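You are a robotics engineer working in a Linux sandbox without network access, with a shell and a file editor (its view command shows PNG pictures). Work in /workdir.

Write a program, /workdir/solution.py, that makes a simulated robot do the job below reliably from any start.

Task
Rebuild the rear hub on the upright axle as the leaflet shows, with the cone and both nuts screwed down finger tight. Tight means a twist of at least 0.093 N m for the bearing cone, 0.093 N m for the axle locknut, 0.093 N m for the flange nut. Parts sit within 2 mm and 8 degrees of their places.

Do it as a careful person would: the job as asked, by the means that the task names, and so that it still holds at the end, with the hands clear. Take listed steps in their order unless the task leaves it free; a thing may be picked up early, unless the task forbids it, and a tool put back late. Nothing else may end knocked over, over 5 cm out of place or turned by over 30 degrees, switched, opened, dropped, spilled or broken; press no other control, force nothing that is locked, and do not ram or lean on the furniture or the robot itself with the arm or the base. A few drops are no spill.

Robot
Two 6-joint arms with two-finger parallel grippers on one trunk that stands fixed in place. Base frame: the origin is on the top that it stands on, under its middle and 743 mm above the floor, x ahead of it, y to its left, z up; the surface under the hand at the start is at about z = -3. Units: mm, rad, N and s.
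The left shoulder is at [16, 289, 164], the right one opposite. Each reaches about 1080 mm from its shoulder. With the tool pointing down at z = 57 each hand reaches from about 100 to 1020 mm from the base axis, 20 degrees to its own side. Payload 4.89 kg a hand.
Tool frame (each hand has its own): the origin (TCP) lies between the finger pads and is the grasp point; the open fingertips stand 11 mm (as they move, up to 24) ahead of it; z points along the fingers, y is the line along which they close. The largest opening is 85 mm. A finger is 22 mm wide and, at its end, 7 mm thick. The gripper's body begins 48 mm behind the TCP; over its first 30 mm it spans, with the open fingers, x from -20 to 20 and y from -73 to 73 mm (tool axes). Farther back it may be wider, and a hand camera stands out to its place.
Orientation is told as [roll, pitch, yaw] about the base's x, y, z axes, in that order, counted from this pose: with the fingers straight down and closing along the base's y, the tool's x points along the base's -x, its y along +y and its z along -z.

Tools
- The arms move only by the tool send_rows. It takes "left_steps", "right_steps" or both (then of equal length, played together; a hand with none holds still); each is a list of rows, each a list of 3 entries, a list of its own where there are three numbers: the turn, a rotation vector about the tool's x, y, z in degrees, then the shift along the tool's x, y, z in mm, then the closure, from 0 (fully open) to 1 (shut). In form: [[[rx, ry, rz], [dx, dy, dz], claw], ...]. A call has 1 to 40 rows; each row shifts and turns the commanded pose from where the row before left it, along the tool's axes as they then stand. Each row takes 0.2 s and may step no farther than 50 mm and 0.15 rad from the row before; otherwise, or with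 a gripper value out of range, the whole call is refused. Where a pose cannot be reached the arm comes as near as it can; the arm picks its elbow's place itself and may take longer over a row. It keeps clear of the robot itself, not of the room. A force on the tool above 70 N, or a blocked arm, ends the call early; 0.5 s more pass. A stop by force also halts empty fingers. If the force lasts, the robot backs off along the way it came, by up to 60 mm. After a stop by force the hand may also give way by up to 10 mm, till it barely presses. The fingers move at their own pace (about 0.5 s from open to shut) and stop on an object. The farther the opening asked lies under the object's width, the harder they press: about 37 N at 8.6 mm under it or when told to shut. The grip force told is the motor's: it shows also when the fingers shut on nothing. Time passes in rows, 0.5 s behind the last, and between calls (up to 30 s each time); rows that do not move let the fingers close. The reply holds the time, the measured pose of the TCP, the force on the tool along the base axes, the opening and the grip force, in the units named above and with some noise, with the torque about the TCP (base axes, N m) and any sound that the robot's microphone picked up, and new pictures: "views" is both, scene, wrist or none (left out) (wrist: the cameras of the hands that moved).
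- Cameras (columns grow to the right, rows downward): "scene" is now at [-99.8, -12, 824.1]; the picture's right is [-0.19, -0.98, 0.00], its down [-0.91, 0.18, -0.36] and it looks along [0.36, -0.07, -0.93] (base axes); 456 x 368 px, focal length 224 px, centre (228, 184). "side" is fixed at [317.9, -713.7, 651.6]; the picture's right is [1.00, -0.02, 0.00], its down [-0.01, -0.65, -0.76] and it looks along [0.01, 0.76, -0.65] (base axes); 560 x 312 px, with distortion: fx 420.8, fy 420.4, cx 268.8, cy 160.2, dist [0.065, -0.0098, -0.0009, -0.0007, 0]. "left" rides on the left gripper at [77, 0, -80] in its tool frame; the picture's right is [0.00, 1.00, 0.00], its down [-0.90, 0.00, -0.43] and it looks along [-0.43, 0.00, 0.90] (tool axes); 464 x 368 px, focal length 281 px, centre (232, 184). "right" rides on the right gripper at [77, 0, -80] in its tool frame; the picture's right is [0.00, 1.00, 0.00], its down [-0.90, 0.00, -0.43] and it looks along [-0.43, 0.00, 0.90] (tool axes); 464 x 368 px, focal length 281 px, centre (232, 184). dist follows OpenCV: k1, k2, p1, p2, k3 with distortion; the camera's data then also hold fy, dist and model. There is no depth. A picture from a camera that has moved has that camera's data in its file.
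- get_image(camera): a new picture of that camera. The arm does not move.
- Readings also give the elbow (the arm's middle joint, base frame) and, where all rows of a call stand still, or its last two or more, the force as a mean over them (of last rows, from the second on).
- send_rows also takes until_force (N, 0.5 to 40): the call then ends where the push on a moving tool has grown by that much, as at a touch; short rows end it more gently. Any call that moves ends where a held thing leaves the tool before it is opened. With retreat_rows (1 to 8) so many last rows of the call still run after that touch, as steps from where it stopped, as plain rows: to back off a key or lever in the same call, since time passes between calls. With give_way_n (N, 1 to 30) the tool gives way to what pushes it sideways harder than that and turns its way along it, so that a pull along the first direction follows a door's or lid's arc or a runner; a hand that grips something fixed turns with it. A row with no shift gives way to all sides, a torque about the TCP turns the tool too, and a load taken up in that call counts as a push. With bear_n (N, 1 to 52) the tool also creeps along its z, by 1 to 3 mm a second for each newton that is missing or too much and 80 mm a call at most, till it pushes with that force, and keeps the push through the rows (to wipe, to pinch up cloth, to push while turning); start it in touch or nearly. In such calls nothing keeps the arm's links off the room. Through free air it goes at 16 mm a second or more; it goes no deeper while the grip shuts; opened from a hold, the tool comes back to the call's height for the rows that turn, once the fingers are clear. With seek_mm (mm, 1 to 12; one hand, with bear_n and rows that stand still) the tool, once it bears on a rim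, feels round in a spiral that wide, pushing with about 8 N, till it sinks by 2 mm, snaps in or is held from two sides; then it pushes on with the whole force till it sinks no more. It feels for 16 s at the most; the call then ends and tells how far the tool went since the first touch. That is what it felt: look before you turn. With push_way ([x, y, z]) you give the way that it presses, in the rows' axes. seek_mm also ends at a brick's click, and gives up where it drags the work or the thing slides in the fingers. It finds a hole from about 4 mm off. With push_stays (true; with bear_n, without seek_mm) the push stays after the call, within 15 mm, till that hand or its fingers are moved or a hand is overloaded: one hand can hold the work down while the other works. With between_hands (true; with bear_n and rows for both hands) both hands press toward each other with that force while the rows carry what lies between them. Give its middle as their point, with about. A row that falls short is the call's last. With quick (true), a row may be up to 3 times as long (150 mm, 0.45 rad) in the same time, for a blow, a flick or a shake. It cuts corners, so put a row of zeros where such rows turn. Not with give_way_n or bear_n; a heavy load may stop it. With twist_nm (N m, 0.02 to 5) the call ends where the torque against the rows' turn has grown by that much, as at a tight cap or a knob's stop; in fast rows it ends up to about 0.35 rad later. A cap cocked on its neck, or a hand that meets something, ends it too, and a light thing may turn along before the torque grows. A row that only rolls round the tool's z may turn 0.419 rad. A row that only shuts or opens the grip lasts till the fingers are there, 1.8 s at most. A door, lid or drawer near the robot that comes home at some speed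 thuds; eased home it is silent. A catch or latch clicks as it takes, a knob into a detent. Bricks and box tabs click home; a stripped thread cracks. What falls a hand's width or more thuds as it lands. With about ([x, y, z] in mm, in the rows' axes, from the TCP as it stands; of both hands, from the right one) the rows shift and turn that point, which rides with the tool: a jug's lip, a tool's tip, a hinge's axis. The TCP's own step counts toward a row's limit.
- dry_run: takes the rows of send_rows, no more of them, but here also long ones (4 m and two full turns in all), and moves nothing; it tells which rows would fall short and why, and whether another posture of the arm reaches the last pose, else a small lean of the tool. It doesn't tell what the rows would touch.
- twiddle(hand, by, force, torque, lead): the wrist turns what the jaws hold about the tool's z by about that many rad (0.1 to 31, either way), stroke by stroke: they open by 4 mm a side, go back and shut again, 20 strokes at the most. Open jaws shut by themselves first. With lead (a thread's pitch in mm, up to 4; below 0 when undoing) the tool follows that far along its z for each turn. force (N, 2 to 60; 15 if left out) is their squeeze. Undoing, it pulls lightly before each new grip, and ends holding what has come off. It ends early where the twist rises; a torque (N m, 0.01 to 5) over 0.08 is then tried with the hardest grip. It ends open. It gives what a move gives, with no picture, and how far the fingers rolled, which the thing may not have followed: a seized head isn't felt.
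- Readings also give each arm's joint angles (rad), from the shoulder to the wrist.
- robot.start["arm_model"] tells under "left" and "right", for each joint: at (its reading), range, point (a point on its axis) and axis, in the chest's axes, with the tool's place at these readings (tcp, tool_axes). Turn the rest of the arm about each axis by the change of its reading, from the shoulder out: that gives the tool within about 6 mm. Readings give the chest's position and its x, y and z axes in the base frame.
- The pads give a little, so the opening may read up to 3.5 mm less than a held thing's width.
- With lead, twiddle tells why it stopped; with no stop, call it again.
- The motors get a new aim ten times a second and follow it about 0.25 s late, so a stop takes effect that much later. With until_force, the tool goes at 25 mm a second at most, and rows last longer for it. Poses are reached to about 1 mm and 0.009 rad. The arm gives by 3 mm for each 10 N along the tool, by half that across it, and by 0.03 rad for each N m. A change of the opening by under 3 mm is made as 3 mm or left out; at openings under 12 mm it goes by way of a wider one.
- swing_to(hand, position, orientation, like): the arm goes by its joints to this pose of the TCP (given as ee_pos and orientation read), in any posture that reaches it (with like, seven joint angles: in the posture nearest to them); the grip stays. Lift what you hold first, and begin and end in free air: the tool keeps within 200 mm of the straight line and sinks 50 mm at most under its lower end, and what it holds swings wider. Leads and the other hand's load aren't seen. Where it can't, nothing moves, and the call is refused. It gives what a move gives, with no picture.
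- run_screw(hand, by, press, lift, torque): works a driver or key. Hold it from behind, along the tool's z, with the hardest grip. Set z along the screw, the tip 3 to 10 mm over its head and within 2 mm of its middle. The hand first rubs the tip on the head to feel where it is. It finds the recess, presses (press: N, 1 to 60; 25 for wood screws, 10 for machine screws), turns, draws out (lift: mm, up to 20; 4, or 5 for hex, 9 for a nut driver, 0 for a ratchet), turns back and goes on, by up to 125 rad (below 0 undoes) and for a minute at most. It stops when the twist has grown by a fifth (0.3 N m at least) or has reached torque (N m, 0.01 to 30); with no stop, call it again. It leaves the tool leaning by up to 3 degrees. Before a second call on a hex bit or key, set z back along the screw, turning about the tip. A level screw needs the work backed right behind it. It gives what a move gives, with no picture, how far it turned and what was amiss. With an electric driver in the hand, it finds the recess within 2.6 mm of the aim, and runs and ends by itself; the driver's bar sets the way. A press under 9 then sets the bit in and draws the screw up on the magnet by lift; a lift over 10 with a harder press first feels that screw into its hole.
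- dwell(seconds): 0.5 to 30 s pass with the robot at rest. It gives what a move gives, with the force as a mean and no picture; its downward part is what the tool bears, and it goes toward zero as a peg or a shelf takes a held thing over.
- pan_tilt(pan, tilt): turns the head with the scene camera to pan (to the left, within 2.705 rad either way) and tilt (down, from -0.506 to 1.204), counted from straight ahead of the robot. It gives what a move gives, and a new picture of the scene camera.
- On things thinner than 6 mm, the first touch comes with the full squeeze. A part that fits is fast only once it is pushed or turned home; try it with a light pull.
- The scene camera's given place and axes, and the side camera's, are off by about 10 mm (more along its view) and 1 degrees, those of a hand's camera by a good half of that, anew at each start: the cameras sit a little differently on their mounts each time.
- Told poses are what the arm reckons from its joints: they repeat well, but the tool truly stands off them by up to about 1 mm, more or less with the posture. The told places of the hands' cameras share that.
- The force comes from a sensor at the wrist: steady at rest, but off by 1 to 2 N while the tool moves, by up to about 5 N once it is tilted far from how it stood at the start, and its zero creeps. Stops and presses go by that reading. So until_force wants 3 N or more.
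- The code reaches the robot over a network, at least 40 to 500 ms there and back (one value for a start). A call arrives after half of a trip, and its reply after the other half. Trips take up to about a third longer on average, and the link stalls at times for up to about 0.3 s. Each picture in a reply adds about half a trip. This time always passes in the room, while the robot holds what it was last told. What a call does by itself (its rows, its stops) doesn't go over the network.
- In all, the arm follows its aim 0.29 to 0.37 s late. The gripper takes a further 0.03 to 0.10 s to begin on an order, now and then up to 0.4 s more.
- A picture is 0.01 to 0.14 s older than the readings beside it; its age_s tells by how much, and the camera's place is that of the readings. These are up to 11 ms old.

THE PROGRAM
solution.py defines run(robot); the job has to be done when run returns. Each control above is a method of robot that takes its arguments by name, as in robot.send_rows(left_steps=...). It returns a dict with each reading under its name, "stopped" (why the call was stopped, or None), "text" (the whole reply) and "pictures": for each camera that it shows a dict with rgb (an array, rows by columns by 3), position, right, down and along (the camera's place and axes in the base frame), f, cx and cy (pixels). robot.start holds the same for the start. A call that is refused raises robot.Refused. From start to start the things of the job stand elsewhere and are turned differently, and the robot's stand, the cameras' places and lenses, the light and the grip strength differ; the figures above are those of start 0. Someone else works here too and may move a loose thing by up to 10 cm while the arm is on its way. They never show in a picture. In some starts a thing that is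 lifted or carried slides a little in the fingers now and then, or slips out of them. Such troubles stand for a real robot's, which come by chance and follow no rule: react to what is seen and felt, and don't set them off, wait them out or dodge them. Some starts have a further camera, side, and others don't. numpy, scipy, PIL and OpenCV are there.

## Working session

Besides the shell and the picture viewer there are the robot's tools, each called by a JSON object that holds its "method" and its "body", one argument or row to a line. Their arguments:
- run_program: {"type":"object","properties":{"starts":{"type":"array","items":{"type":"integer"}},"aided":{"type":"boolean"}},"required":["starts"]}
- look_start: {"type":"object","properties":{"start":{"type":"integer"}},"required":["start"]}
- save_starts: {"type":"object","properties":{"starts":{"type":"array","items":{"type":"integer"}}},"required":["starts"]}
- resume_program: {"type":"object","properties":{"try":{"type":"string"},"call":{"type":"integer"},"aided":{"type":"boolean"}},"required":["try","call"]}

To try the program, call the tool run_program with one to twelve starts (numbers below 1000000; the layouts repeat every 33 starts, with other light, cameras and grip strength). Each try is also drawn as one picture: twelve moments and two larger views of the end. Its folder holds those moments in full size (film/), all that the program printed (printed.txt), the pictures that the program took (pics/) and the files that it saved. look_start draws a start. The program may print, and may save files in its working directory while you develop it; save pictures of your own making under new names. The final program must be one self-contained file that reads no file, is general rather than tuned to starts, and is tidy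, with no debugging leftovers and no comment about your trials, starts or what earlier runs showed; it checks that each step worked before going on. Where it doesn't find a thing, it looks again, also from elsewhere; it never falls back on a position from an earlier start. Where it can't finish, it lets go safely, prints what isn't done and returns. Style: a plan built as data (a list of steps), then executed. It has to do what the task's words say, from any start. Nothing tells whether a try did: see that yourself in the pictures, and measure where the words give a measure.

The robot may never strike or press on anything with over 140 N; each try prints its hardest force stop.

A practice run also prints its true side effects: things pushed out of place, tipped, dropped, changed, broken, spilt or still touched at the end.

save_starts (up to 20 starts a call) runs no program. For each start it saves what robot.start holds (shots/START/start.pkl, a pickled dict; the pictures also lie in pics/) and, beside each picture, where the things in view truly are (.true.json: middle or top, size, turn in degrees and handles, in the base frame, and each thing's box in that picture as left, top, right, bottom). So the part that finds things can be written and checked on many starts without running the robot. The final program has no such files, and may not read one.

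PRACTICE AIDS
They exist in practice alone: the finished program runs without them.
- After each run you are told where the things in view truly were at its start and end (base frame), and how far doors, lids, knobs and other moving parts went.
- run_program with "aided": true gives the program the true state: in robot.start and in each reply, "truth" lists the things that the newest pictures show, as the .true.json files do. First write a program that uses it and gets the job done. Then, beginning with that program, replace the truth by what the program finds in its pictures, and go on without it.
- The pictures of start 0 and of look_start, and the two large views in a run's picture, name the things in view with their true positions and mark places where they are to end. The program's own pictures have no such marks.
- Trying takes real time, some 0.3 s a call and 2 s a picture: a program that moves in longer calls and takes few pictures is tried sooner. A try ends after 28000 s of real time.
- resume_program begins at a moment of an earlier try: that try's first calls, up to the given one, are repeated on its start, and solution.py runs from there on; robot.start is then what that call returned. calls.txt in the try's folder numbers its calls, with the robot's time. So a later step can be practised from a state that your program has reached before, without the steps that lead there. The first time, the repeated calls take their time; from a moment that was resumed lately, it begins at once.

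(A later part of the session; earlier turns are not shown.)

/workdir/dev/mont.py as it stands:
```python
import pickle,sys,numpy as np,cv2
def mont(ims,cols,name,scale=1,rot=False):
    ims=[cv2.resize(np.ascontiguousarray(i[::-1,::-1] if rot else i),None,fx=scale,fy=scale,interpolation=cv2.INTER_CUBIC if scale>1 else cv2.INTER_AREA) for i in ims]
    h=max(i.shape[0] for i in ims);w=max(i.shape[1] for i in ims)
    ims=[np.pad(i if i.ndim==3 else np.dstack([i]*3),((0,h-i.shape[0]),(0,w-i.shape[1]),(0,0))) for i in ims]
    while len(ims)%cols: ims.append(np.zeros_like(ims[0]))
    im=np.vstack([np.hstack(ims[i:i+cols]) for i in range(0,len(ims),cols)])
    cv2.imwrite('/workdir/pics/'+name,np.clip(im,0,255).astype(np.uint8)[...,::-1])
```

View /workdir/pics/a.png

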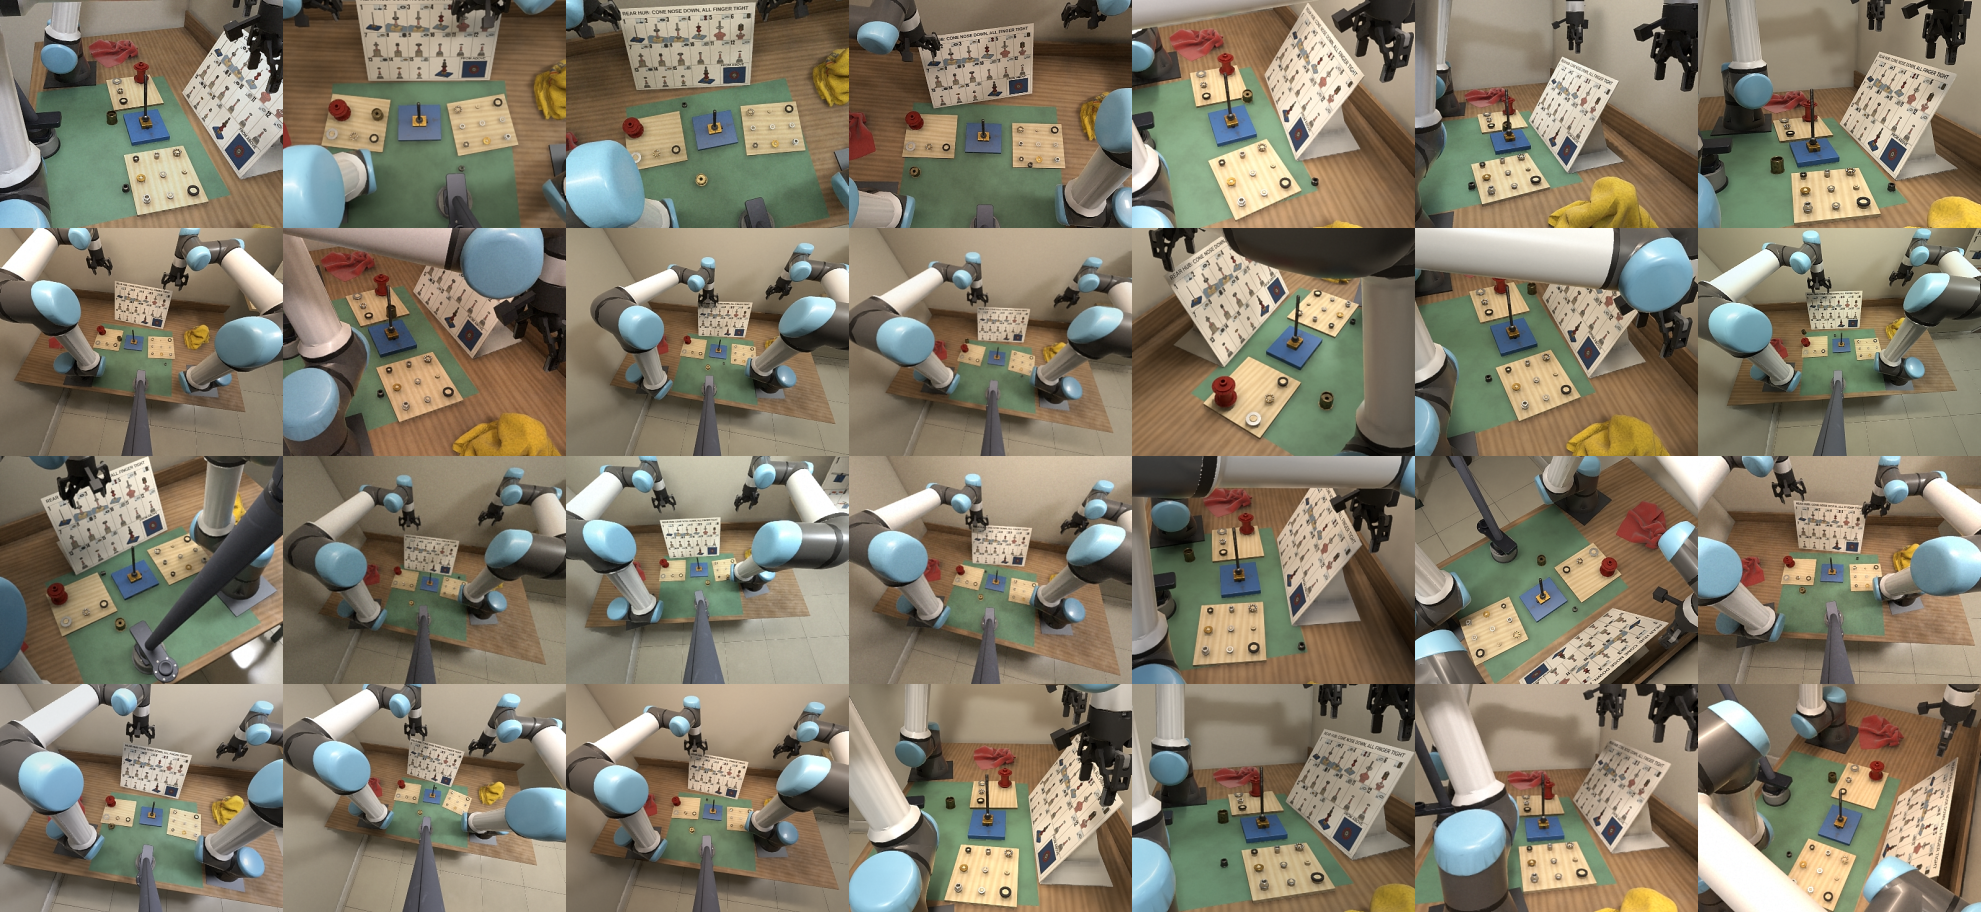

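```bash
cd /workdir && ls -la . src dev runs && cat src/a_head.py src/b_shapes.py
```

```text
.:
total 64
drwxr-xr-x  9 agent agent  4096 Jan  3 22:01 .
drwxr-xr-x 22 root  root   4096 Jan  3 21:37 ..
drwxr-xr-x  2 agent agent  4096 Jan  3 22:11 __pycache__
drwxr-xr-x  2 agent agent  4096 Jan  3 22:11 dev
drwxr-xr-x  2 agent agent  4096 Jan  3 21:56 pics
drwxr-xr-x 14 agent agent  4096 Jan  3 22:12 runs
drwxr-xr-x 42 agent agent  4096 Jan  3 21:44 shots
-rw-r--r--  1 agent agent 23156 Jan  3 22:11 solution.py
drwxr-xr-x  2 agent agent  4096 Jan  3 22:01 src
drwxr-xr-x  3 agent agent  4096 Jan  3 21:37 start0
-rw-r--r--  1 agent agent   543 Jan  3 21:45 tab.py

dev:
total 56
drwxr-xr-x 2 agent agent 4096 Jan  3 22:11 .
drwxr-xr-x 9 agent agent 4096 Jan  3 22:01 ..
-rw-r--r-- 1 agent agent 1851 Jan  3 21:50 ba.py
-rw-r--r-- 1 agent agent 2246 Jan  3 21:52 base.py
-rwxr-xr-x 1 agent agent  111 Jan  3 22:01 build.sh
-rw-r--r-- 1 agent agent 3954 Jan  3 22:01 e1.py
-rw-r--r-- 1 agent agent 1491 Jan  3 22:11 e2.py
-rw-r--r-- 1 agent agent 1118 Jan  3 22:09 lib.py
-rw-r--r-- 1 agent agent  641 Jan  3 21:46 mont.py
-rw-r--r-- 1 agent agent 1462 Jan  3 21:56 prof.py
-rw-r--r-- 1 agent agent 1855 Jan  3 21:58 t1.py
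-rw-r--r-- 1 agent agent 1336 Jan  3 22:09 t2.py
-rw-r--r-- 1 agent agent 4256 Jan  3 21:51 vis0.py

runs:
total 56
drwxr-xr-x 14 agent agent 4096 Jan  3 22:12 .
drwxr-xr-x  9 agent agent 4096 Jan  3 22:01 ..
drwxr-xr-x  3 agent agent 4096 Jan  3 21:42 002_start1
drwxr-xr-x  4 agent agent 4096 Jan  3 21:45 004_start5
drwxr-xr-x  4 agent agent 4096 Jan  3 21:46 005_start5
drwxr-xr-x  4 agent agent 4096 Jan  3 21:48 006_start9
drwxr-xr-x  4 agent agent 4096 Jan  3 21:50 007_start9
drwxr-xr-x  4 agent agent 4096 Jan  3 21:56 008_start9
drwxr-xr-x  4 agent agent 4096 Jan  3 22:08 009_start5
drwxr-xr-x  4 agent agent 4096 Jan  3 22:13 010_start0
drwxr-xr-x  4 agent agent 4096 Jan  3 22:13 010_start22
drwxr-xr-x  4 agent agent 4096 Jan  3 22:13 010_start26
drwxr-xr-x  4 agent agent 4096 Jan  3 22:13 010_start27
drwxr-xr-x  4 agent agent 4096 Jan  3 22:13 010_start7

src:
total 40
drwxr-xr-x 2 agent agent  4096 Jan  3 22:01 .
drwxr-xr-x 9 agent agent  4096 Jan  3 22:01 ..
-rw-r--r-- 1 agent agent  1909 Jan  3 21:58 a_head.py
-rw-r--r-- 1 agent agent  5029 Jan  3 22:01 b_shapes.py
-rw-r--r-- 1 agent agent 10394 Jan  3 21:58 c_vision.py
-rw-r--r-- 1 agent agent  3209 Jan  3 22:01 d_hand.py
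-rw-r--r-- 1 agent agent  1124 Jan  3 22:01 y_log.py
"""Rebuilds a bicycle rear hub on its upright axle, in the order of the leaflet."""
from dataclasses import dataclass, field

import cv2
import numpy as np
from scipy import ndimage
from scipy.optimize import least_squares
from scipy.spatial.transform import Rotation

# ---------------------------------------------------------------- geometry

X, Y, UP = np.eye(3)
TOOL_DOWN = np.diag([-1.0, 1.0, -1.0])


def unit(v):
    return v / np.maximum(np.linalg.norm(v, axis=-1, keepdims=True), 1e-9)


def turn(rotvec):
    return cv2.Rodrigues(np.array(rotvec, float))[0]


def rotvec_of(rot):
    return Rotation.from_matrix(rot).as_rotvec()


def about(axis, degrees):
    return turn(axis * np.radians(degrees))


def heading(v):
    return np.degrees(np.arctan2(v[1], v[0]))


def wrap(degrees, period=360.0):
    return (degrees + period / 2) % period - period / 2


def flat(v):
    return v * [1.0, 1.0, 0.0]


def at_height(p, z):
    return np.array([p[0], p[1], z], float)


def facing(yaw, lean=0.0):
    """Tool axes with the fingers down; a positive lean lifts the camera's side."""
    return about(UP, yaw) @ about(Y, lean) @ TOOL_DOWN


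@dataclass
class Pose:
    pos: np.ndarray
    rot: np.ndarray = field(default_factory=lambda: np.eye(3))

    def __matmul__(self, other):
        return Pose(self.out(other.pos), self.rot @ other.rot)

    def out(self, points):
        return np.asarray(points) @ self.rot.T + self.pos

    def into(self, points):
        return (points - self.pos) @ self.rot

    def inverse(self):
        return Pose(-self.pos @ self.rot, self.rot.T)

    def shifted(self, by):
        return Pose(self.pos + by, self.rot)

    @property
    def axis(self):
        return self.rot[:, 2]

    @property
    def yaw(self):
        return heading(self.rot[:, 0])

    @property
    def tilt(self):
        return np.degrees(np.arccos(np.clip(self.rot[2, 2], -1, 1)))


# ---------------------------------------------------------------- shapes


class Wire:
    """Straight edges, each given by its two ends."""

    centre = np.zeros(3)

    def __init__(self, edges, per_edge):
        a, b = np.array(edges, float).transpose(1, 0, 2)
        share = np.linspace(0.1, 0.9, per_edge)[:, None, None]
        self.points = (a + share * (b - a)).reshape(-1, 3)
        self.tangents = np.tile(unit(b - a), (per_edge, 1))

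    def outline(self, eye):
        return self.points, self.tangents


class Slab(Wire):
    """The top of a rectangular plate."""

    def __init__(self, half_x, half_y, height):
        self.half, self.height = np.array([half_x, half_y]), height
        corners = [(half_x * i, half_y * j, 0) for i, j in ((1, 1), (-1, 1), (-1, -1), (1, -1))]
        super().__init__(list(zip(corners, corners[1:] + corners[:1])), 30)


class Solid:
    """A turned part, given by its section: (radius, height) up the outside, then down the bore.

    Radii equal to `flats` are half the width across a hexagon.
    """

    def __init__(self, outside, bore, flats=None):
        self.outside, self.flats = np.array(outside, float), flats
        self.section = np.array(outside + bore, float)
        self.radius, self.height = self.outside.max(0)
        self.centre = UP * self.height / 2
        self.filled = np.zeros((int(self.height * 5) + 4, int(self.radius * 5) + 4), np.uint8)
        cv2.fillPoly(self.filled, [np.round(self.section * 5 + [0, 1]).astype(np.int32)], 1)
        self.filled = cv2.erode(self.filled, np.ones((3, 3)))
        rims = [self.rim(r, h) for r, h in self.section if r > 0]
        self.rims = [np.vstack(column) for column in zip(*rims)]

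    def rim(self, radius, height):
        count = 6 * int(np.clip(radius * 0.8, 4, 10))
        angle = (np.arange(count) + 0.5) * 2 * np.pi / count
        normal = np.round(angle * 3 / np.pi) * np.pi / 3 if radius == self.flats else angle
        reach = radius / np.cos(angle - normal)
        return (np.c_[reach * np.cos(angle), reach * np.sin(angle), np.full(count, height)],
                np.c_[-np.sin(normal), np.cos(normal), np.zeros(count)])

    def flanks(self, eye):
        """The lines along which the outer walls turn away from the eye."""
        away, bearing = max(np.hypot(eye[0], eye[1]), 1e-6), np.arctan2(eye[1], eye[0])
        for (r0, h0), (r1, h1) in zip(self.outside, self.outside[1:]):
            if h1 - h0 < 2.5:
                continue
            cosine = (r0 + (r1 - r0) * (eye[2] - h0) / (h1 - h0)) / away
            if abs(cosine) >= 1:
                continue
            count = int(min((h1 - h0) * away / np.linalg.norm(eye), 30)) + 1
            for angle in bearing + np.arccos(cosine) * np.array([1, -1]):
                scale = 1.0
                if r0 == r1 == self.flats:
                    angle, scale = (np.floor(angle * 3 / np.pi) + 0.5) * np.pi / 3, 2 / np.sqrt(3)
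                out = scale * np.array([np.cos(angle), np.sin(angle), 0])
                a, b = r0 * out + h0 * UP, r1 * out + h1 * UP
                yield a + (np.arange(count)[:, None] + 0.5) / count * (b - a), np.tile(unit(b - a), (count, 1))

    def hides(self, points, eye):
        reach = np.geomspace(0.3, 2 * self.radius + self.height, 36)
        ray = points[:, None] + unit(eye - points)[:, None] * reach[:, None]
        row = np.clip(np.round(ray[..., 2] * 5 + 1), 0, self.filled.shape[0] - 1).astype(int)
        col = np.clip(np.round(np.hypot(ray[..., 0], ray[..., 1]) * 5), 0, self.filled.shape[1] - 1).astype(int)
        return self.filled[row, col].any(1)

    def outline(self, eye):
        points, tangents = (np.vstack(column) for column in zip(self.rims, *self.flanks(eye)))
        seen = ~self.hides(points, eye)
        return points[seen], tangents[seen]


def ring(radius, bore, height, flats=None):
    return Solid([(radius, 0), (radius, height)], [(bore, height), (bore, 0)], flats)


BOARD = Slab(90, 100, 9.0)
PLATE = Slab(60, 70, 16.0)
AXLE_HEIGHT = 201.0
AXLE_END = Solid([(4.8, 0), (4.8, 59.6)], [(0, 60), (0, 0)])
FINGERTIPS = Wire([edge for s in (1, -1) for edge in (
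    [(11, 43.5 * s, 8), (11, 49 * s, 8)], [(11, 42.7 * s, 8), (-11, 42.7 * s, 8)])], 10)

SHAPES = dict(
    seal=ring(14.5, 9.0, 5.0),
    cage=Solid([(10, 0), (13, 2.8), (7.6, 6.2)], [(6.8, 6.2), (6.8, 0)]),
    shell=Solid([(22, 0), (22, 6), (28.5, 6), (28.5, 9), (16, 16), (16, 54), (28.5, 61), (28.5, 64), (22, 64), (22, 70), (9.2, 70), (9.2, 80)], [(5.3, 80), (5.3, 10), (14, 10), (14, 0)]),
    shim=ring(18.5, 10.0, 1.8),
    freehub=Solid([(17.5, 0), (17.5, 36)], [(14, 36), (14, 30), (5.3, 30), (5.3, 8), (9.7, 8), (9.7, 0)]),
    cone=Solid([(6, 0), (7.5, 3.3), (9.5, 3.5), (8.5, 4.6), (8.5, 17.6)], [(4.8, 17.6), (4.8, 0)]),
    spacer=ring(7.5, 5.3, 8.0),
    washer=ring(8.5, 5.0, 1.8),
    locknut=ring(8.5, 4.8, 6.0, flats=8.5),
    serrated=ring(11.5, 5.0, 2.5),
    flange=Solid([(10, 0), (10, 1.6), (7.5, 2.2), (7.5, 11)], [(4.8, 11), (4.8, 0)], flats=7.5),
)
```

```bash
cd /workdir && cat src/c_vision.py src/d_hand.py src/y_log.py dev/build.sh dev/lib.py
```

```text
# ---------------------------------------------------------------- pictures

# A hand camera's right, down and along in the tool's axes, as the robot tells them.
TOLD_CAMERA_AXES = Rotation.from_matrix(
    [[0.0019, -0.9027, -0.4302], [1.0, 0.00145, 0.0014], [-0.00065, -0.4302, 0.9027]]).as_matrix()


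def finger_length(opening):
    """How far the fingertips stand ahead of the TCP."""
    return float(np.interp(opening, [0, 17, 25, 40, 60, 72, 85], [24, 24, 23.6, 22.3, 18.8, 15.5, 11]))


def sample(image, pixels, order=cv2.INTER_LINEAR):
    pixels = pixels.astype(np.float32)
    return cv2.remap(image, pixels[..., 0], pixels[..., 1], order, borderMode=cv2.BORDER_REPLICATE)


class View:
    """One picture of a hand camera. `mount` is the correction of its told place (mm, mrad)."""

    def __init__(self, picture, tcp, opening, mount):
        axes = Rotation.from_matrix(np.array([picture[k] for k in ("right", "down", "along")]).T).as_matrix()
        self.told = Pose(np.array(picture["position"], float), axes)
        self.tool = Pose(tcp, axes @ TOLD_CAMERA_AXES.T)
        self.focal, self.middle = picture["f"], np.array([picture["cx"], picture["cy"]]) - 0.5
        self.rgb = np.asarray(picture["rgb"], np.float32)
        self.remount(mount)
        self.clear = self.not_fingers(opening)
        smooth = cv2.GaussianBlur(self.rgb, (0, 0), 0.6)
        self.dx, self.dy = (cv2.Scharr(smooth, -1, *way, scale=1 / 32) for way in ((1, 0), (0, 1)))
        xx, yy, xy = (self.dx ** 2).sum(2), (self.dy ** 2).sum(2), (self.dx * self.dy).sum(2)
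        self.grain = float(np.sqrt(np.median(xx + yy))) + 0.3
        self.flow = np.dstack([xx - yy, 2 * xy]) * (self.clear / (xx + yy + (3 * self.grain) ** 2))[..., None]

    def remount(self, mount):
        self.camera = self.told @ Pose(mount[:3], turn(mount[3:] / 1000))

    def not_fingers(self, opening):
        clear = np.zeros(self.rgb.shape[:2], np.float32)
        clear[2:-2, 2:-2] = 1
        tip, inner = finger_length(opening) - 2, opening / 2
        for xs, ys, zs in (((-12, 12), (inner - 0.7, inner + 9), (tip - 40, tip)),
                           ((-9, 9), (inner, inner + 18), (tip - 40, tip - 3)),
                           ((-21, 21), (min(inner, 12), 76), (-48, tip - 36))):
            for side in (1, -1):
                box = self.project(self.tool.out([(x, side * y, z) for x in xs for y in ys for z in zs]))
                cv2.fillConvexPoly(clear, cv2.convexHull(np.round(box).astype(np.int32)), 0)
        return clear

    def project(self, points):
        local = self.camera.into(points)
        return local[..., :2] / np.maximum(local[..., 2:], 1.0) * self.focal + self.middle

    def onto(self, pixels, z):
        slope = (np.asarray(pixels) - self.middle) / self.focal
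        ray = np.concatenate([slope, np.ones_like(slope[..., :1])], -1) @ self.camera.rot.T
        return self.camera.pos + ray * (z - self.camera.pos[2]) / np.minimum(ray[..., 2:], -1e-3)

    def trace(self, shape, pose):
        """The shape's visible edge points, with their pixels and their normals in the picture."""
        points, tangents = shape.outline(pose.into(self.camera.pos))
        pixels = self.project(pose.out(points))
        along = unit(self.project(pose.out(points + 0.05 * tangents)) - pixels)
        return points, pixels, along[:, ::-1] * [1, -1]

    def snap(self, shape, pose, reach, anywhere=False):
        """Edge points of the shape, the picture's edges near them, their normals, and how many were sought."""
        points, pixels, normals = self.trace(shape, pose)
        if not anywhere:
            seen = sample(self.clear, pixels[None])[0] > 0.99
            points, pixels, normals = points[seen], pixels[seen], normals[seen]
        if not len(points):
            return points, pixels, normals, 0
        steps = np.arange(-reach - 0.5, reach + 0.51, 0.5)
        line = pixels[:, None] + steps[:, None] * normals[:, None]
        dx, dy = (sample(image, line, cv2.INTER_CUBIC) for image in (self.dx, self.dy))
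        nx, ny = normals.T[..., None, None]
        across, along = np.linalg.norm(dx * nx + dy * ny, axis=2), np.linalg.norm(dy * nx - dx * ny, axis=2)
        before, here, after = across[:, :-2], across[:, 1:-1], across[:, 2:]
        peak = (here >= before) & (here > after) & (here > 1.5 * self.grain) & (here > 2 * along[:, 1:-1])
        best = (peak * np.sqrt(here) * np.exp(-(steps[1:-1] / reach) ** 2)).argmax(1)
        before, here, after, found = (a[np.arange(len(best)), best] for a in (before, here, after, peak))
        offset = steps[best + 1] + 0.25 * (before - after) / np.minimum(before - 2 * here + after, -1e-6)
        return points[found], (pixels + offset[:, None] * normals)[found], normals[found], len(points)

    def agreement(self, shape, pose, places):
        """How well the picture's edges run along the shape's, for the shape shifted to each place."""
        _, pixels, normals = self.trace(shape, pose)
        middle = pose.out(shape.centre)
        shifts = self.project(middle + places - pose.pos) - self.project(middle)
        flow = sample(self.flow, pixels + shifts[:, None])
        wanted = np.c_[normals[:, 0] ** 2 - normals[:, 1] ** 2, 2 * normals[:, 0] * normals[:, 1]]
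        return flow.reshape(len(places), -1) @ wanted.ravel().astype(np.float32) / len(pixels)


@dataclass
class Fit:
    pose: Pose
    match: float


def grid(reach, step, a=X, b=Y):
    ticks = np.arange(-round(reach / step), round(reach / step) + 1) * step
    return (ticks[:, None, None] * a + ticks[None, :, None] * b).reshape(-1, 3)


def slide(views, shape, pose, shifts):
    """The best of the shifted poses."""
    score = np.mean([view.agreement(shape, pose, pose.pos + shifts) for view in views], 0)
    return Fit(pose.shifted(shifts[score.argmax()]), float(score.max()))


def refine(views, shape, pose, slack, frame=np.eye(3), reaches=(3, 2, 1.5, 1.5)):
    """Pulls a shape onto the pictures' edges; the match is the share of its outline that lies on one.

    `slack` tells how far the pose may be off along and about the axes of `frame` (mm, degrees).
    """
    scale = np.r_[slack[:3], np.radians(slack[3:])]
    middle = pose.out(shape.centre)

    def moved(x):
        rot = turn(frame @ (x * scale)[3:]) @ pose.rot
        return Pose(middle + frame @ (x * scale)[:3] - rot @ shape.centre, rot)

    def misses(x):
        now = moved(x)
        return np.concatenate([((edges - view.project(now.out(points))) * normals).sum(1)
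                               for view, (points, edges, normals, _) in zip(views, snapped)])

    x = np.zeros(6)
    for reach in reaches:
        snapped = [view.snap(shape, moved(x), reach) for view in views]
        miss = misses(x)
        slope = np.array([(miss - misses(x + 1e-3 * way)) / 1e-3 for way in np.eye(6)])
        for _ in range(3):
            weight = 1 / (1 + (miss / (0.3 * reach)) ** 2)
            step = np.linalg.solve(slope * weight @ slope.T + np.eye(6), slope * weight @ miss - x)
            x, miss = x + step, miss - step @ slope
    sought = sum(entry[3] for entry in snapped)
    return Fit(moved(x), float(np.exp(-miss ** 2).sum() / max(sought, 30)))


def find_slab(view, slab, table, shade):
    """Where a plate lies that has more of `shade` than what is around it, or None."""
    step, ticks = 3.0, np.arange(-150, 151)
    half = np.round(slab.half / step).astype(int)
    image, middle = shade(cv2.GaussianBlur(view.rgb, (0, 0), 1.0) + 4), view.onto(view.middle * [1, 0.7], table + slab.height)
    best = Fit(None, 0.08)
    for yaw in range(-42, 43, 3):
        rot = about(UP, yaw)
        places = middle + step * (ticks[:, None, None] * rot[:, 0] + ticks[None, :, None] * rot[:, 1])
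        pixels = view.project(places)
        top, clear = sample(image, pixels), ndimage.minimum_filter(sample(view.clear, pixels), 5)
        sides = []
        for axis in (0, 1):
            rise = np.clip(np.roll(top, -2, axis) - np.roll(top, 2, axis), -0.4, 0.4) * clear
            rise = ndimage.uniform_filter1d(rise, 2 * half[1 - axis], 1 - axis)
            sides += [np.roll(rise, half[axis], axis), -np.roll(rise, -half[axis], axis)]
        score = np.sort(sides, 0)[:3].mean(0)
        if score.max() > best.match:
            best = Fit(Pose(places.reshape(-1, 3)[score.argmax()], rot), score.max())
    return best


def paleness(rgb):
    return np.log(rgb[..., 0])


def blueness(rgb):
    return np.log(rgb[..., 2] / rgb[..., 1])


def calibrate(views, board, anchor=1.0):
    """The camera's true seat on the hand and the board's pose, from the board's edges and the fingertips."""
    shifts = grid(12, 0.5, Y, np.array([0.77, 0, 0.64]))
    tips = max((Fit(shifts[score.argmax()] + depth, score.max())
                for depth in np.arange(-12, 13, 1.5)[:, None] * [-0.6, 0, 0.8]
                for score in [sum(view.finger_contrast(shifts + depth) for view in views)]), key=lambda fit: fit.match)
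    x = np.r_[-tips.pose @ TOLD_CAMERA_AXES, 0, 0, 0, board.pos, board.yaw]

    def apply(x):
        for view in views:
            view.remount(x[:6])
        return Pose(x[6:9], about(UP, x[9]))

    def misses(x):
        board = apply(x)
        return np.concatenate([x[:6] / 20] + [
            weight * ((edges - view.project(pose.out(points))) * normals).sum(1)
            for view, pair in zip(views, snapped)
            for weight, pose, (points, edges, normals, _) in zip((1, anchor), (board, view.tool), pair)])

    for reach in (10, 5, 2.5, 2):
        board = apply(x)
        snapped = [(view.snap(BOARD, board, reach), view.snap(FINGERTIPS, view.tool, 2.5, True)) for view in views]
        x = least_squares(misses, x, loss="cauchy", f_scale=reach / 6).x
    return x[:6], refine(views, BOARD, apply(x), np.zeros(6), reaches=(2,))


def finger_contrast(self, shifts):
    """How much darker the open fingertips are than what lies beside them, if shifted in the tool's axes."""
    points = FINGERTIPS.points
    outward = np.where(np.abs(FINGERTIPS.tangents[:, 1:2]) > 0.5, UP, -Y * np.sign(points[:, 1:2]))
    grey = np.log(self.rgb.mean(2) + 8)
    inside, outside = (sample(grey, self.project(self.tool.out(points + way * outward + shifts[:, None])))
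                       for way in (-0.8, 0.8))
    return np.minimum(outside - inside, 0.8).mean(1)


View.finger_contrast = finger_contrast

# ---------------------------------------------------------------- hands


class Trouble(Exception):
    """A step did not go as it should."""


class Hand:
    def __init__(self, robot, name, side):
        self.robot, self.name, self.side = robot, name, side
        self.mount = np.zeros(6)
        self.read(robot.start)
        self.aim = self.pose
        self.asked = min(self.opening, 85.0)

    def read(self, reply):
        def told(key):
            return np.array(reply[f"{self.name}_{key}"], float)

        self.reply = reply
        self.pose = Pose(told("ee_pos"), Rotation.from_euler("xyz", told("orientation")).as_matrix() @ TOOL_DOWN)
        self.force, self.torque, self.joints = told("wrist_force"), told("wrist_torque"), told("joint angles")
        self.opening, self.squeeze = float(told("opening")), float(told("finger_force"))
        return reply

    def follow(self, path, rest=0, **options):
        """Runs through the poses of `path`; returns why the call was stopped, or None."""
        closure = float(np.clip(1 - self.asked / 85, 0, 1))
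        path = list(path) + [path[-1] if path else self.aim] * rest
        for first in range(0, len(path), 40):
            rows = []
            for pose in path[first:first + 40]:
                step, self.aim = self.aim.inverse() @ pose, pose
                rows.append([np.degrees(rotvec_of(step.rot)).round(5).tolist(), step.pos.round(4).tolist(), closure])
            stopped = self.read(self.robot.send_rows(**{self.name + "_steps": rows}, **options))["stopped"]
            lag = self.aim.inverse() @ self.pose
            if stopped or np.linalg.norm(lag.pos) > 5 or np.linalg.norm(rotvec_of(lag.rot)) > 0.04:
                self.aim = self.pose
                return stopped or "fell short"
        return None

    def line(self, goal, step=45.0, start=None):
        """A straight path that starts and ends gently."""
        start = start or self.aim
        shift, swing = goal.pos - start.pos, rotvec_of(goal.rot @ start.rot.T)
        count = int(np.ceil(np.pi / 2 * max(np.linalg.norm(shift) / step, np.linalg.norm(swing) / 0.145, 0.1)))
        shares = (1 - np.cos(np.pi * np.arange(1, count + 1) / count)) / 2
        return [Pose(start.pos + s * shift, turn(s * swing) @ start.rot) for s in shares]

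    def move(self, *goals, step=45.0, **options):
        path = []
        for goal in goals:
            path += self.line(goal, step, path[-1] if path else None)
        stopped = self.follow(path, **options)
        if stopped:
            raise Trouble(f"the {self.name} hand did not get to its place: {stopped}")

    def feel(self, shift, force=4.0, step=2.0):
        """Moves in a straight line until something is touched; tells whether it was."""
        count = max(1, int(np.ceil(np.linalg.norm(shift) / step)))
        return self.follow([self.aim.shifted(shift * i / count) for i in range(1, count + 1)], until_force=force)

    def jaws(self, opening):
        self.asked = opening
        self.follow([], rest=2)

    def look(self, *goals):
        self.move(*goals, rest=2, views="wrist")
        return View(self.reply["pictures"][self.name], self.pose.pos, self.opening, self.mount)



import pickle
np.set_printoptions(precision=2, suppress=True, linewidth=200)
LOG = []
_look = Hand.look
def _logged_look(self, *goals, **k):
    v = _look(self, *goals, **k)
    LOG.append(dict(hand=self.name, pic=self.reply["pictures"][self.name], p=self.pose.pos, opening=self.opening, mount=self.mount.copy(), truth=self.reply.get("truth"), tag=TAG[0], t=self.reply["clock"]))
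    v.index = len(LOG) - 1
    return v
Hand.look = _logged_look
TAG = [""]
OUT = open("log.txt", "w")
def log(*a):
    print(*[round(float(x), 2) if isinstance(x, (float, np.floating)) else x for x in a], file=OUT, flush=True)
_read = Hand.read
CALLS = [-2]
def _logged_read(self, reply):
    r = _read(self, reply)
    CALLS[0] += 1
    extra = [l for l in reply["text"].split("\n") if not l.startswith(("clock", "left_", "right_", "chest", "head", "left joints", "right joints", "pictures"))]
    log("   #", CALLS[0], self.name[0], reply["clock"], self.pose.pos, "F", self.force, "Tz", self.torque[2], "o", self.opening, self.squeeze, *extra)
    return r
Hand.read = _logged_read
def dump():
    pickle.dump(LOG, open("shots.pkl", "wb"))
#!/bin/bash
cd /workdir; cat src/[a-x]_*.py src/y_log.py "$@" > solution.py; python3 -m py_compile solution.py
import glob,pickle,sys,time
from mont import mont
exec(''.join(open(f).read() for f in sorted(glob.glob('/workdir/src/[a-x]_*.py'))))
np.set_printoptions(precision=2,suppress=True,linewidth=200)
def draw(v,items,half=None,k=None,size=300,gamma=0.7,centre=None):
    sh,po=items[0]
    c=v.project(po.out(sh.centre)) if centre is None else v.project(centre)
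    if half is None: half=int(np.abs(v.trace(sh,po)[1]-c).max()*1.3+4)
    k=size/(2*half)
    M=np.array([[-k,0,k*c[0]+size/2],[0,-k,k*c[1]+size/2]])
    im=cv2.warpAffine(v.rgb,M,(size,size),flags=cv2.INTER_CUBIC)
    im=(255*(np.clip(im,0,255)/255)**gamma).astype(np.uint8)
    for (sh,po),col in zip(items,[(0,255,255),(255,0,255),(255,255,0)]*9):
        for p in v.trace(sh,po)[1]@M[:,:2].T+M[:,2]: cv2.circle(im,(int(round(p[0])),int(round(p[1]))),1,col,-1)
    return im
def rundir(n): return glob.glob(f'/workdir/runs/{n:03d}_*')[0]
def load(n): return pickle.load(open(rundir(n)+'/shots.pkl','rb'))
def mk(s,m=None): return View(s['pic'],s['p'],s['opening'],s['mount'] if m is None else m)
def bright(im): return (255*(im/255.)**0.7).astype(np.uint8)
```

```bash
cd /workdir && cat dev/e1.py dev/e2.py
```

```text
def survey(h):
    sg=h.side
    V=[h.look(Pose(np.array([230,sg*150,330.]),facing(0)))]
    b=find_slab(V[0],BOARD,-5,paleness).pose; p=find_slab(V[0],PLATE,-5,blueness).pose
    for yaw in (-70,0,70): V.append(h.look(Pose(at_height(b.pos,240),facing(yaw))))
    V.append(h.look(Pose(at_height(b.pos-30*X+sg*30*Y,160),facing(0))))
    for an in (0.001,1):
        h.mount,f=calibrate(V,b,an); log('mount',h.mount,f.pose.pos,f.pose.yaw,f.match)
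    h.board=f.pose; h.table=f.pose.pos[2]-9
    h.plate=refine(V,PLATE,Pose(at_height(p.pos,h.table+16),p.rot),[9,9,0,0,0,5],reaches=(8,4,2,2)).pose
    h.axle=Pose(at_height(h.plate.pos,h.table+141))
    h.move(Pose(at_height(h.aim.pos,260),facing(0)))
    V=[h.look(Pose(h.axle.pos+[0,y,105],facing(0))) for y in (-30,30)]
    f=slide(V,AXLE_END,h.axle,grid(5,0.4)); f=refine(V,AXLE_END,f.pose,[2,2,2,0,0,0]); h.axle=f.pose
    log('axle',f.pose.pos+UP*(60-h.table),f.match,'plate',h.plate.pos)

def do(h,key,pos,width,tip_h,down,yaw=0,lift=0):
    """tip_h: fingertips' height over the part's foot"""
    TAG[0]=key; S=SHAPES[key]; log('=====',key)
    R=facing(h.board.yaw+yaw); pose=Pose(pos,h.board.rot)
    h.asked=85
    top=pos+UP*S.height
    h.move(Pose(at_height(h.aim.pos,max(260,h.aim.pos[2])),R),Pose(at_height(pos,260),R))
    V=[h.look(Pose(top+UP*50+R@[0,y,0],R)) for y in (-20,20)]
    f=slide(V,S,pose,grid(5,0.5)); f=refine(V,S,f.pose,[2,2,0.3,0,0,0]); log('part',f.pose.pos-pos,f.match); pose=f.pose
    g=Pose(pose.pos+UP*(tip_h+finger_length(width)),R)
    h.asked=min(85,width+14); h.move(g.shifted(UP*(S.height-tip_h+8)),rest=2)
    log('feel',h.feel(g.pos-h.aim.pos,6,4))
    h.jaws(width-8)
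    held=h.pose.inverse()@pose; log('held',held.pos); held.pos[1]=0
    h.move(g.shifted(UP*20),step=6)
    v=h.look(g.shifted(UP*60)); f=refine([v],S,v.tool@held,[2,2,0,0,0,0]); log('in hand',v.tool.into(f.pose.pos),f.match)
    tip=h.axle.pos+UP*60
    over=lambda dz:Pose(tip+UP*dz-R@held.pos,R)
    v=h.look(Pose(at_height(h.aim.pos,over(30).pos[2]),R),over(30))
    f=refine([v],S,v.tool@held,[2,2,0,0,0,0]); log('in hand',v.tool.into(f.pose.pos),f.match)
    f=refine([v],AXLE_END,h.axle,[2,2,0,0,0,0]); log('axle again',f.pose.pos-h.axle.pos,f.match)
    h.move(over(7),rest=1)
    for dz in (5,3,1.5):
        err=tip+UP*dz-h.pose.out(held.pos); h.move(h.aim.shifted(err*[.7,.7,1]),rest=1); log('err',tip-h.pose.out(held.pos))
    h.look()
    s=h.feel(-UP*6,4,0.7); log('enter',s,tip-h.pose.out(held.pos))
    if not s:
        s=h.feel(-UP*(down-4.5),4,2); log('down',s,tip-h.pose.out(held.pos))
    h.look()
    return held

def release(h,width):
    h.jaws(width+10); h.follow([],rest=3); h.asked=85
    tip=h.axle.pos+UP*60
    h.look(Pose(tip+UP*45,h.aim.rot))
    show(h)

def show(h):
    tip=h.axle.pos+UP*60
    for t in h.reply['truth']:
        if np.linalg.norm(np.array(t['centre'][:2])-tip[:2])<40: log(t['name'],np.array(t['centre'])-at_height(tip,h.table),t['tilt'],t['yaw'],np.array(t['foot_top_z'])-h.table)

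def run(robot):
  try:
    L,Rh=Hand(robot,'left',1),Hand(robot,'right',-1)
    T={t['name']:t for t in robot.start['truth']}
    park=lambda h:h.move(Pose(at_height(h.aim.pos,350),facing(0)),Pose(np.array([330,h.side*400,350.]),facing(0)))
    park(Rh); L.move(Pose(at_height(L.aim.pos,350),facing(0)))
    h=L; survey(h)
    peg=lambda x,y,z=8:h.board.out([x,y,z])
    do(h,'seal',peg(-50,-68),29,-2,55); release(h,29)
    do(h,'cage',peg(-50,-2),26,-2,55); release(h,26)
    do(h,'shell',peg(45,60,0),18.4,71,135); release(h,19)
    do(h,'shim',peg(-50,70),37,-3,55); release(h,37)
    do(h,'freehub',at_height(T['freehub body']['centre'],h.table),35,20,85); release(h,36)
    park(L); h=Rh; survey(h)
    do(h,'cage',peg(60,68),26,-2,42); release(h,26)
    do(h,'cone',at_height(T['bearing cone']['centre'],h.table),17,10,45)
    log('STATE',repr(h.mount.tolist()),h.axle.pos.tolist(),h.board.pos.tolist(),h.board.yaw)
    show(h)
  finally: dump()

def run(robot):
  try:
    L,Rh=Hand(robot,'left',1),Hand(robot,'right',-1)
    park=lambda h:h.move(Pose(at_height(h.aim.pos,350),facing(0)),Pose(np.array([330,h.side*400,350.]),facing(0)))
    park(Rh); L.move(Pose(at_height(L.aim.pos,350),facing(0)))
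    for h in (L,Rh):
        sg=h.side; TAG[0]='over'
        V=[h.look(Pose(np.array([230,sg*150,330.]),facing(0)))]
        b=find_slab(V[0],BOARD,-5,paleness).pose
        TAG[0]='roll'
        for yaw in (-70,0,70): V.append(h.look(Pose(at_height(b.pos,240),facing(yaw))))
        TAG[0]='lean'
        V.append(h.look(Pose(at_height(b.pos-70*X,200),facing(0,-25))))
        V.append(h.look(Pose(at_height(b.pos+40*X,170),facing(0,20))))
        h.mount,f=calibrate(V,b,0.03); log(h.mount,f.pose.pos)
        TAG[0]='fing'
        spot=f.pose.out([-10,-35,0] if sg>0 else [-30,-34,0])
        h.look(Pose(spot+UP*70,facing(0)))
        h.jaws(30); h.look()
        h.move(Pose(spot+UP*30,facing(0))); h.feel(-UP*12,4,0.7); log('touch',h.pose.pos[2]-f.pose.pos[2],h.force[2])
        h.asked=85; h.move(Pose(spot+UP*120,facing(0)))
        for goal in (Pose(np.array([60,sg*200,30.]),facing(0)),Pose(np.array([200,sg*250,30.]),facing(0,-60)),Pose(np.array([300,sg*250,130.]),facing(0))):
            st=h.aim.inverse()@goal
            r=robot.dry_run(**{h.name+'_steps':[[np.degrees(rotvec_of(st.rot)).tolist(),st.pos.tolist(),0]]}); log({k:v for k,v in r.items() if k not in('truth','pictures')})
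        park(h)
  finally: dump()
```

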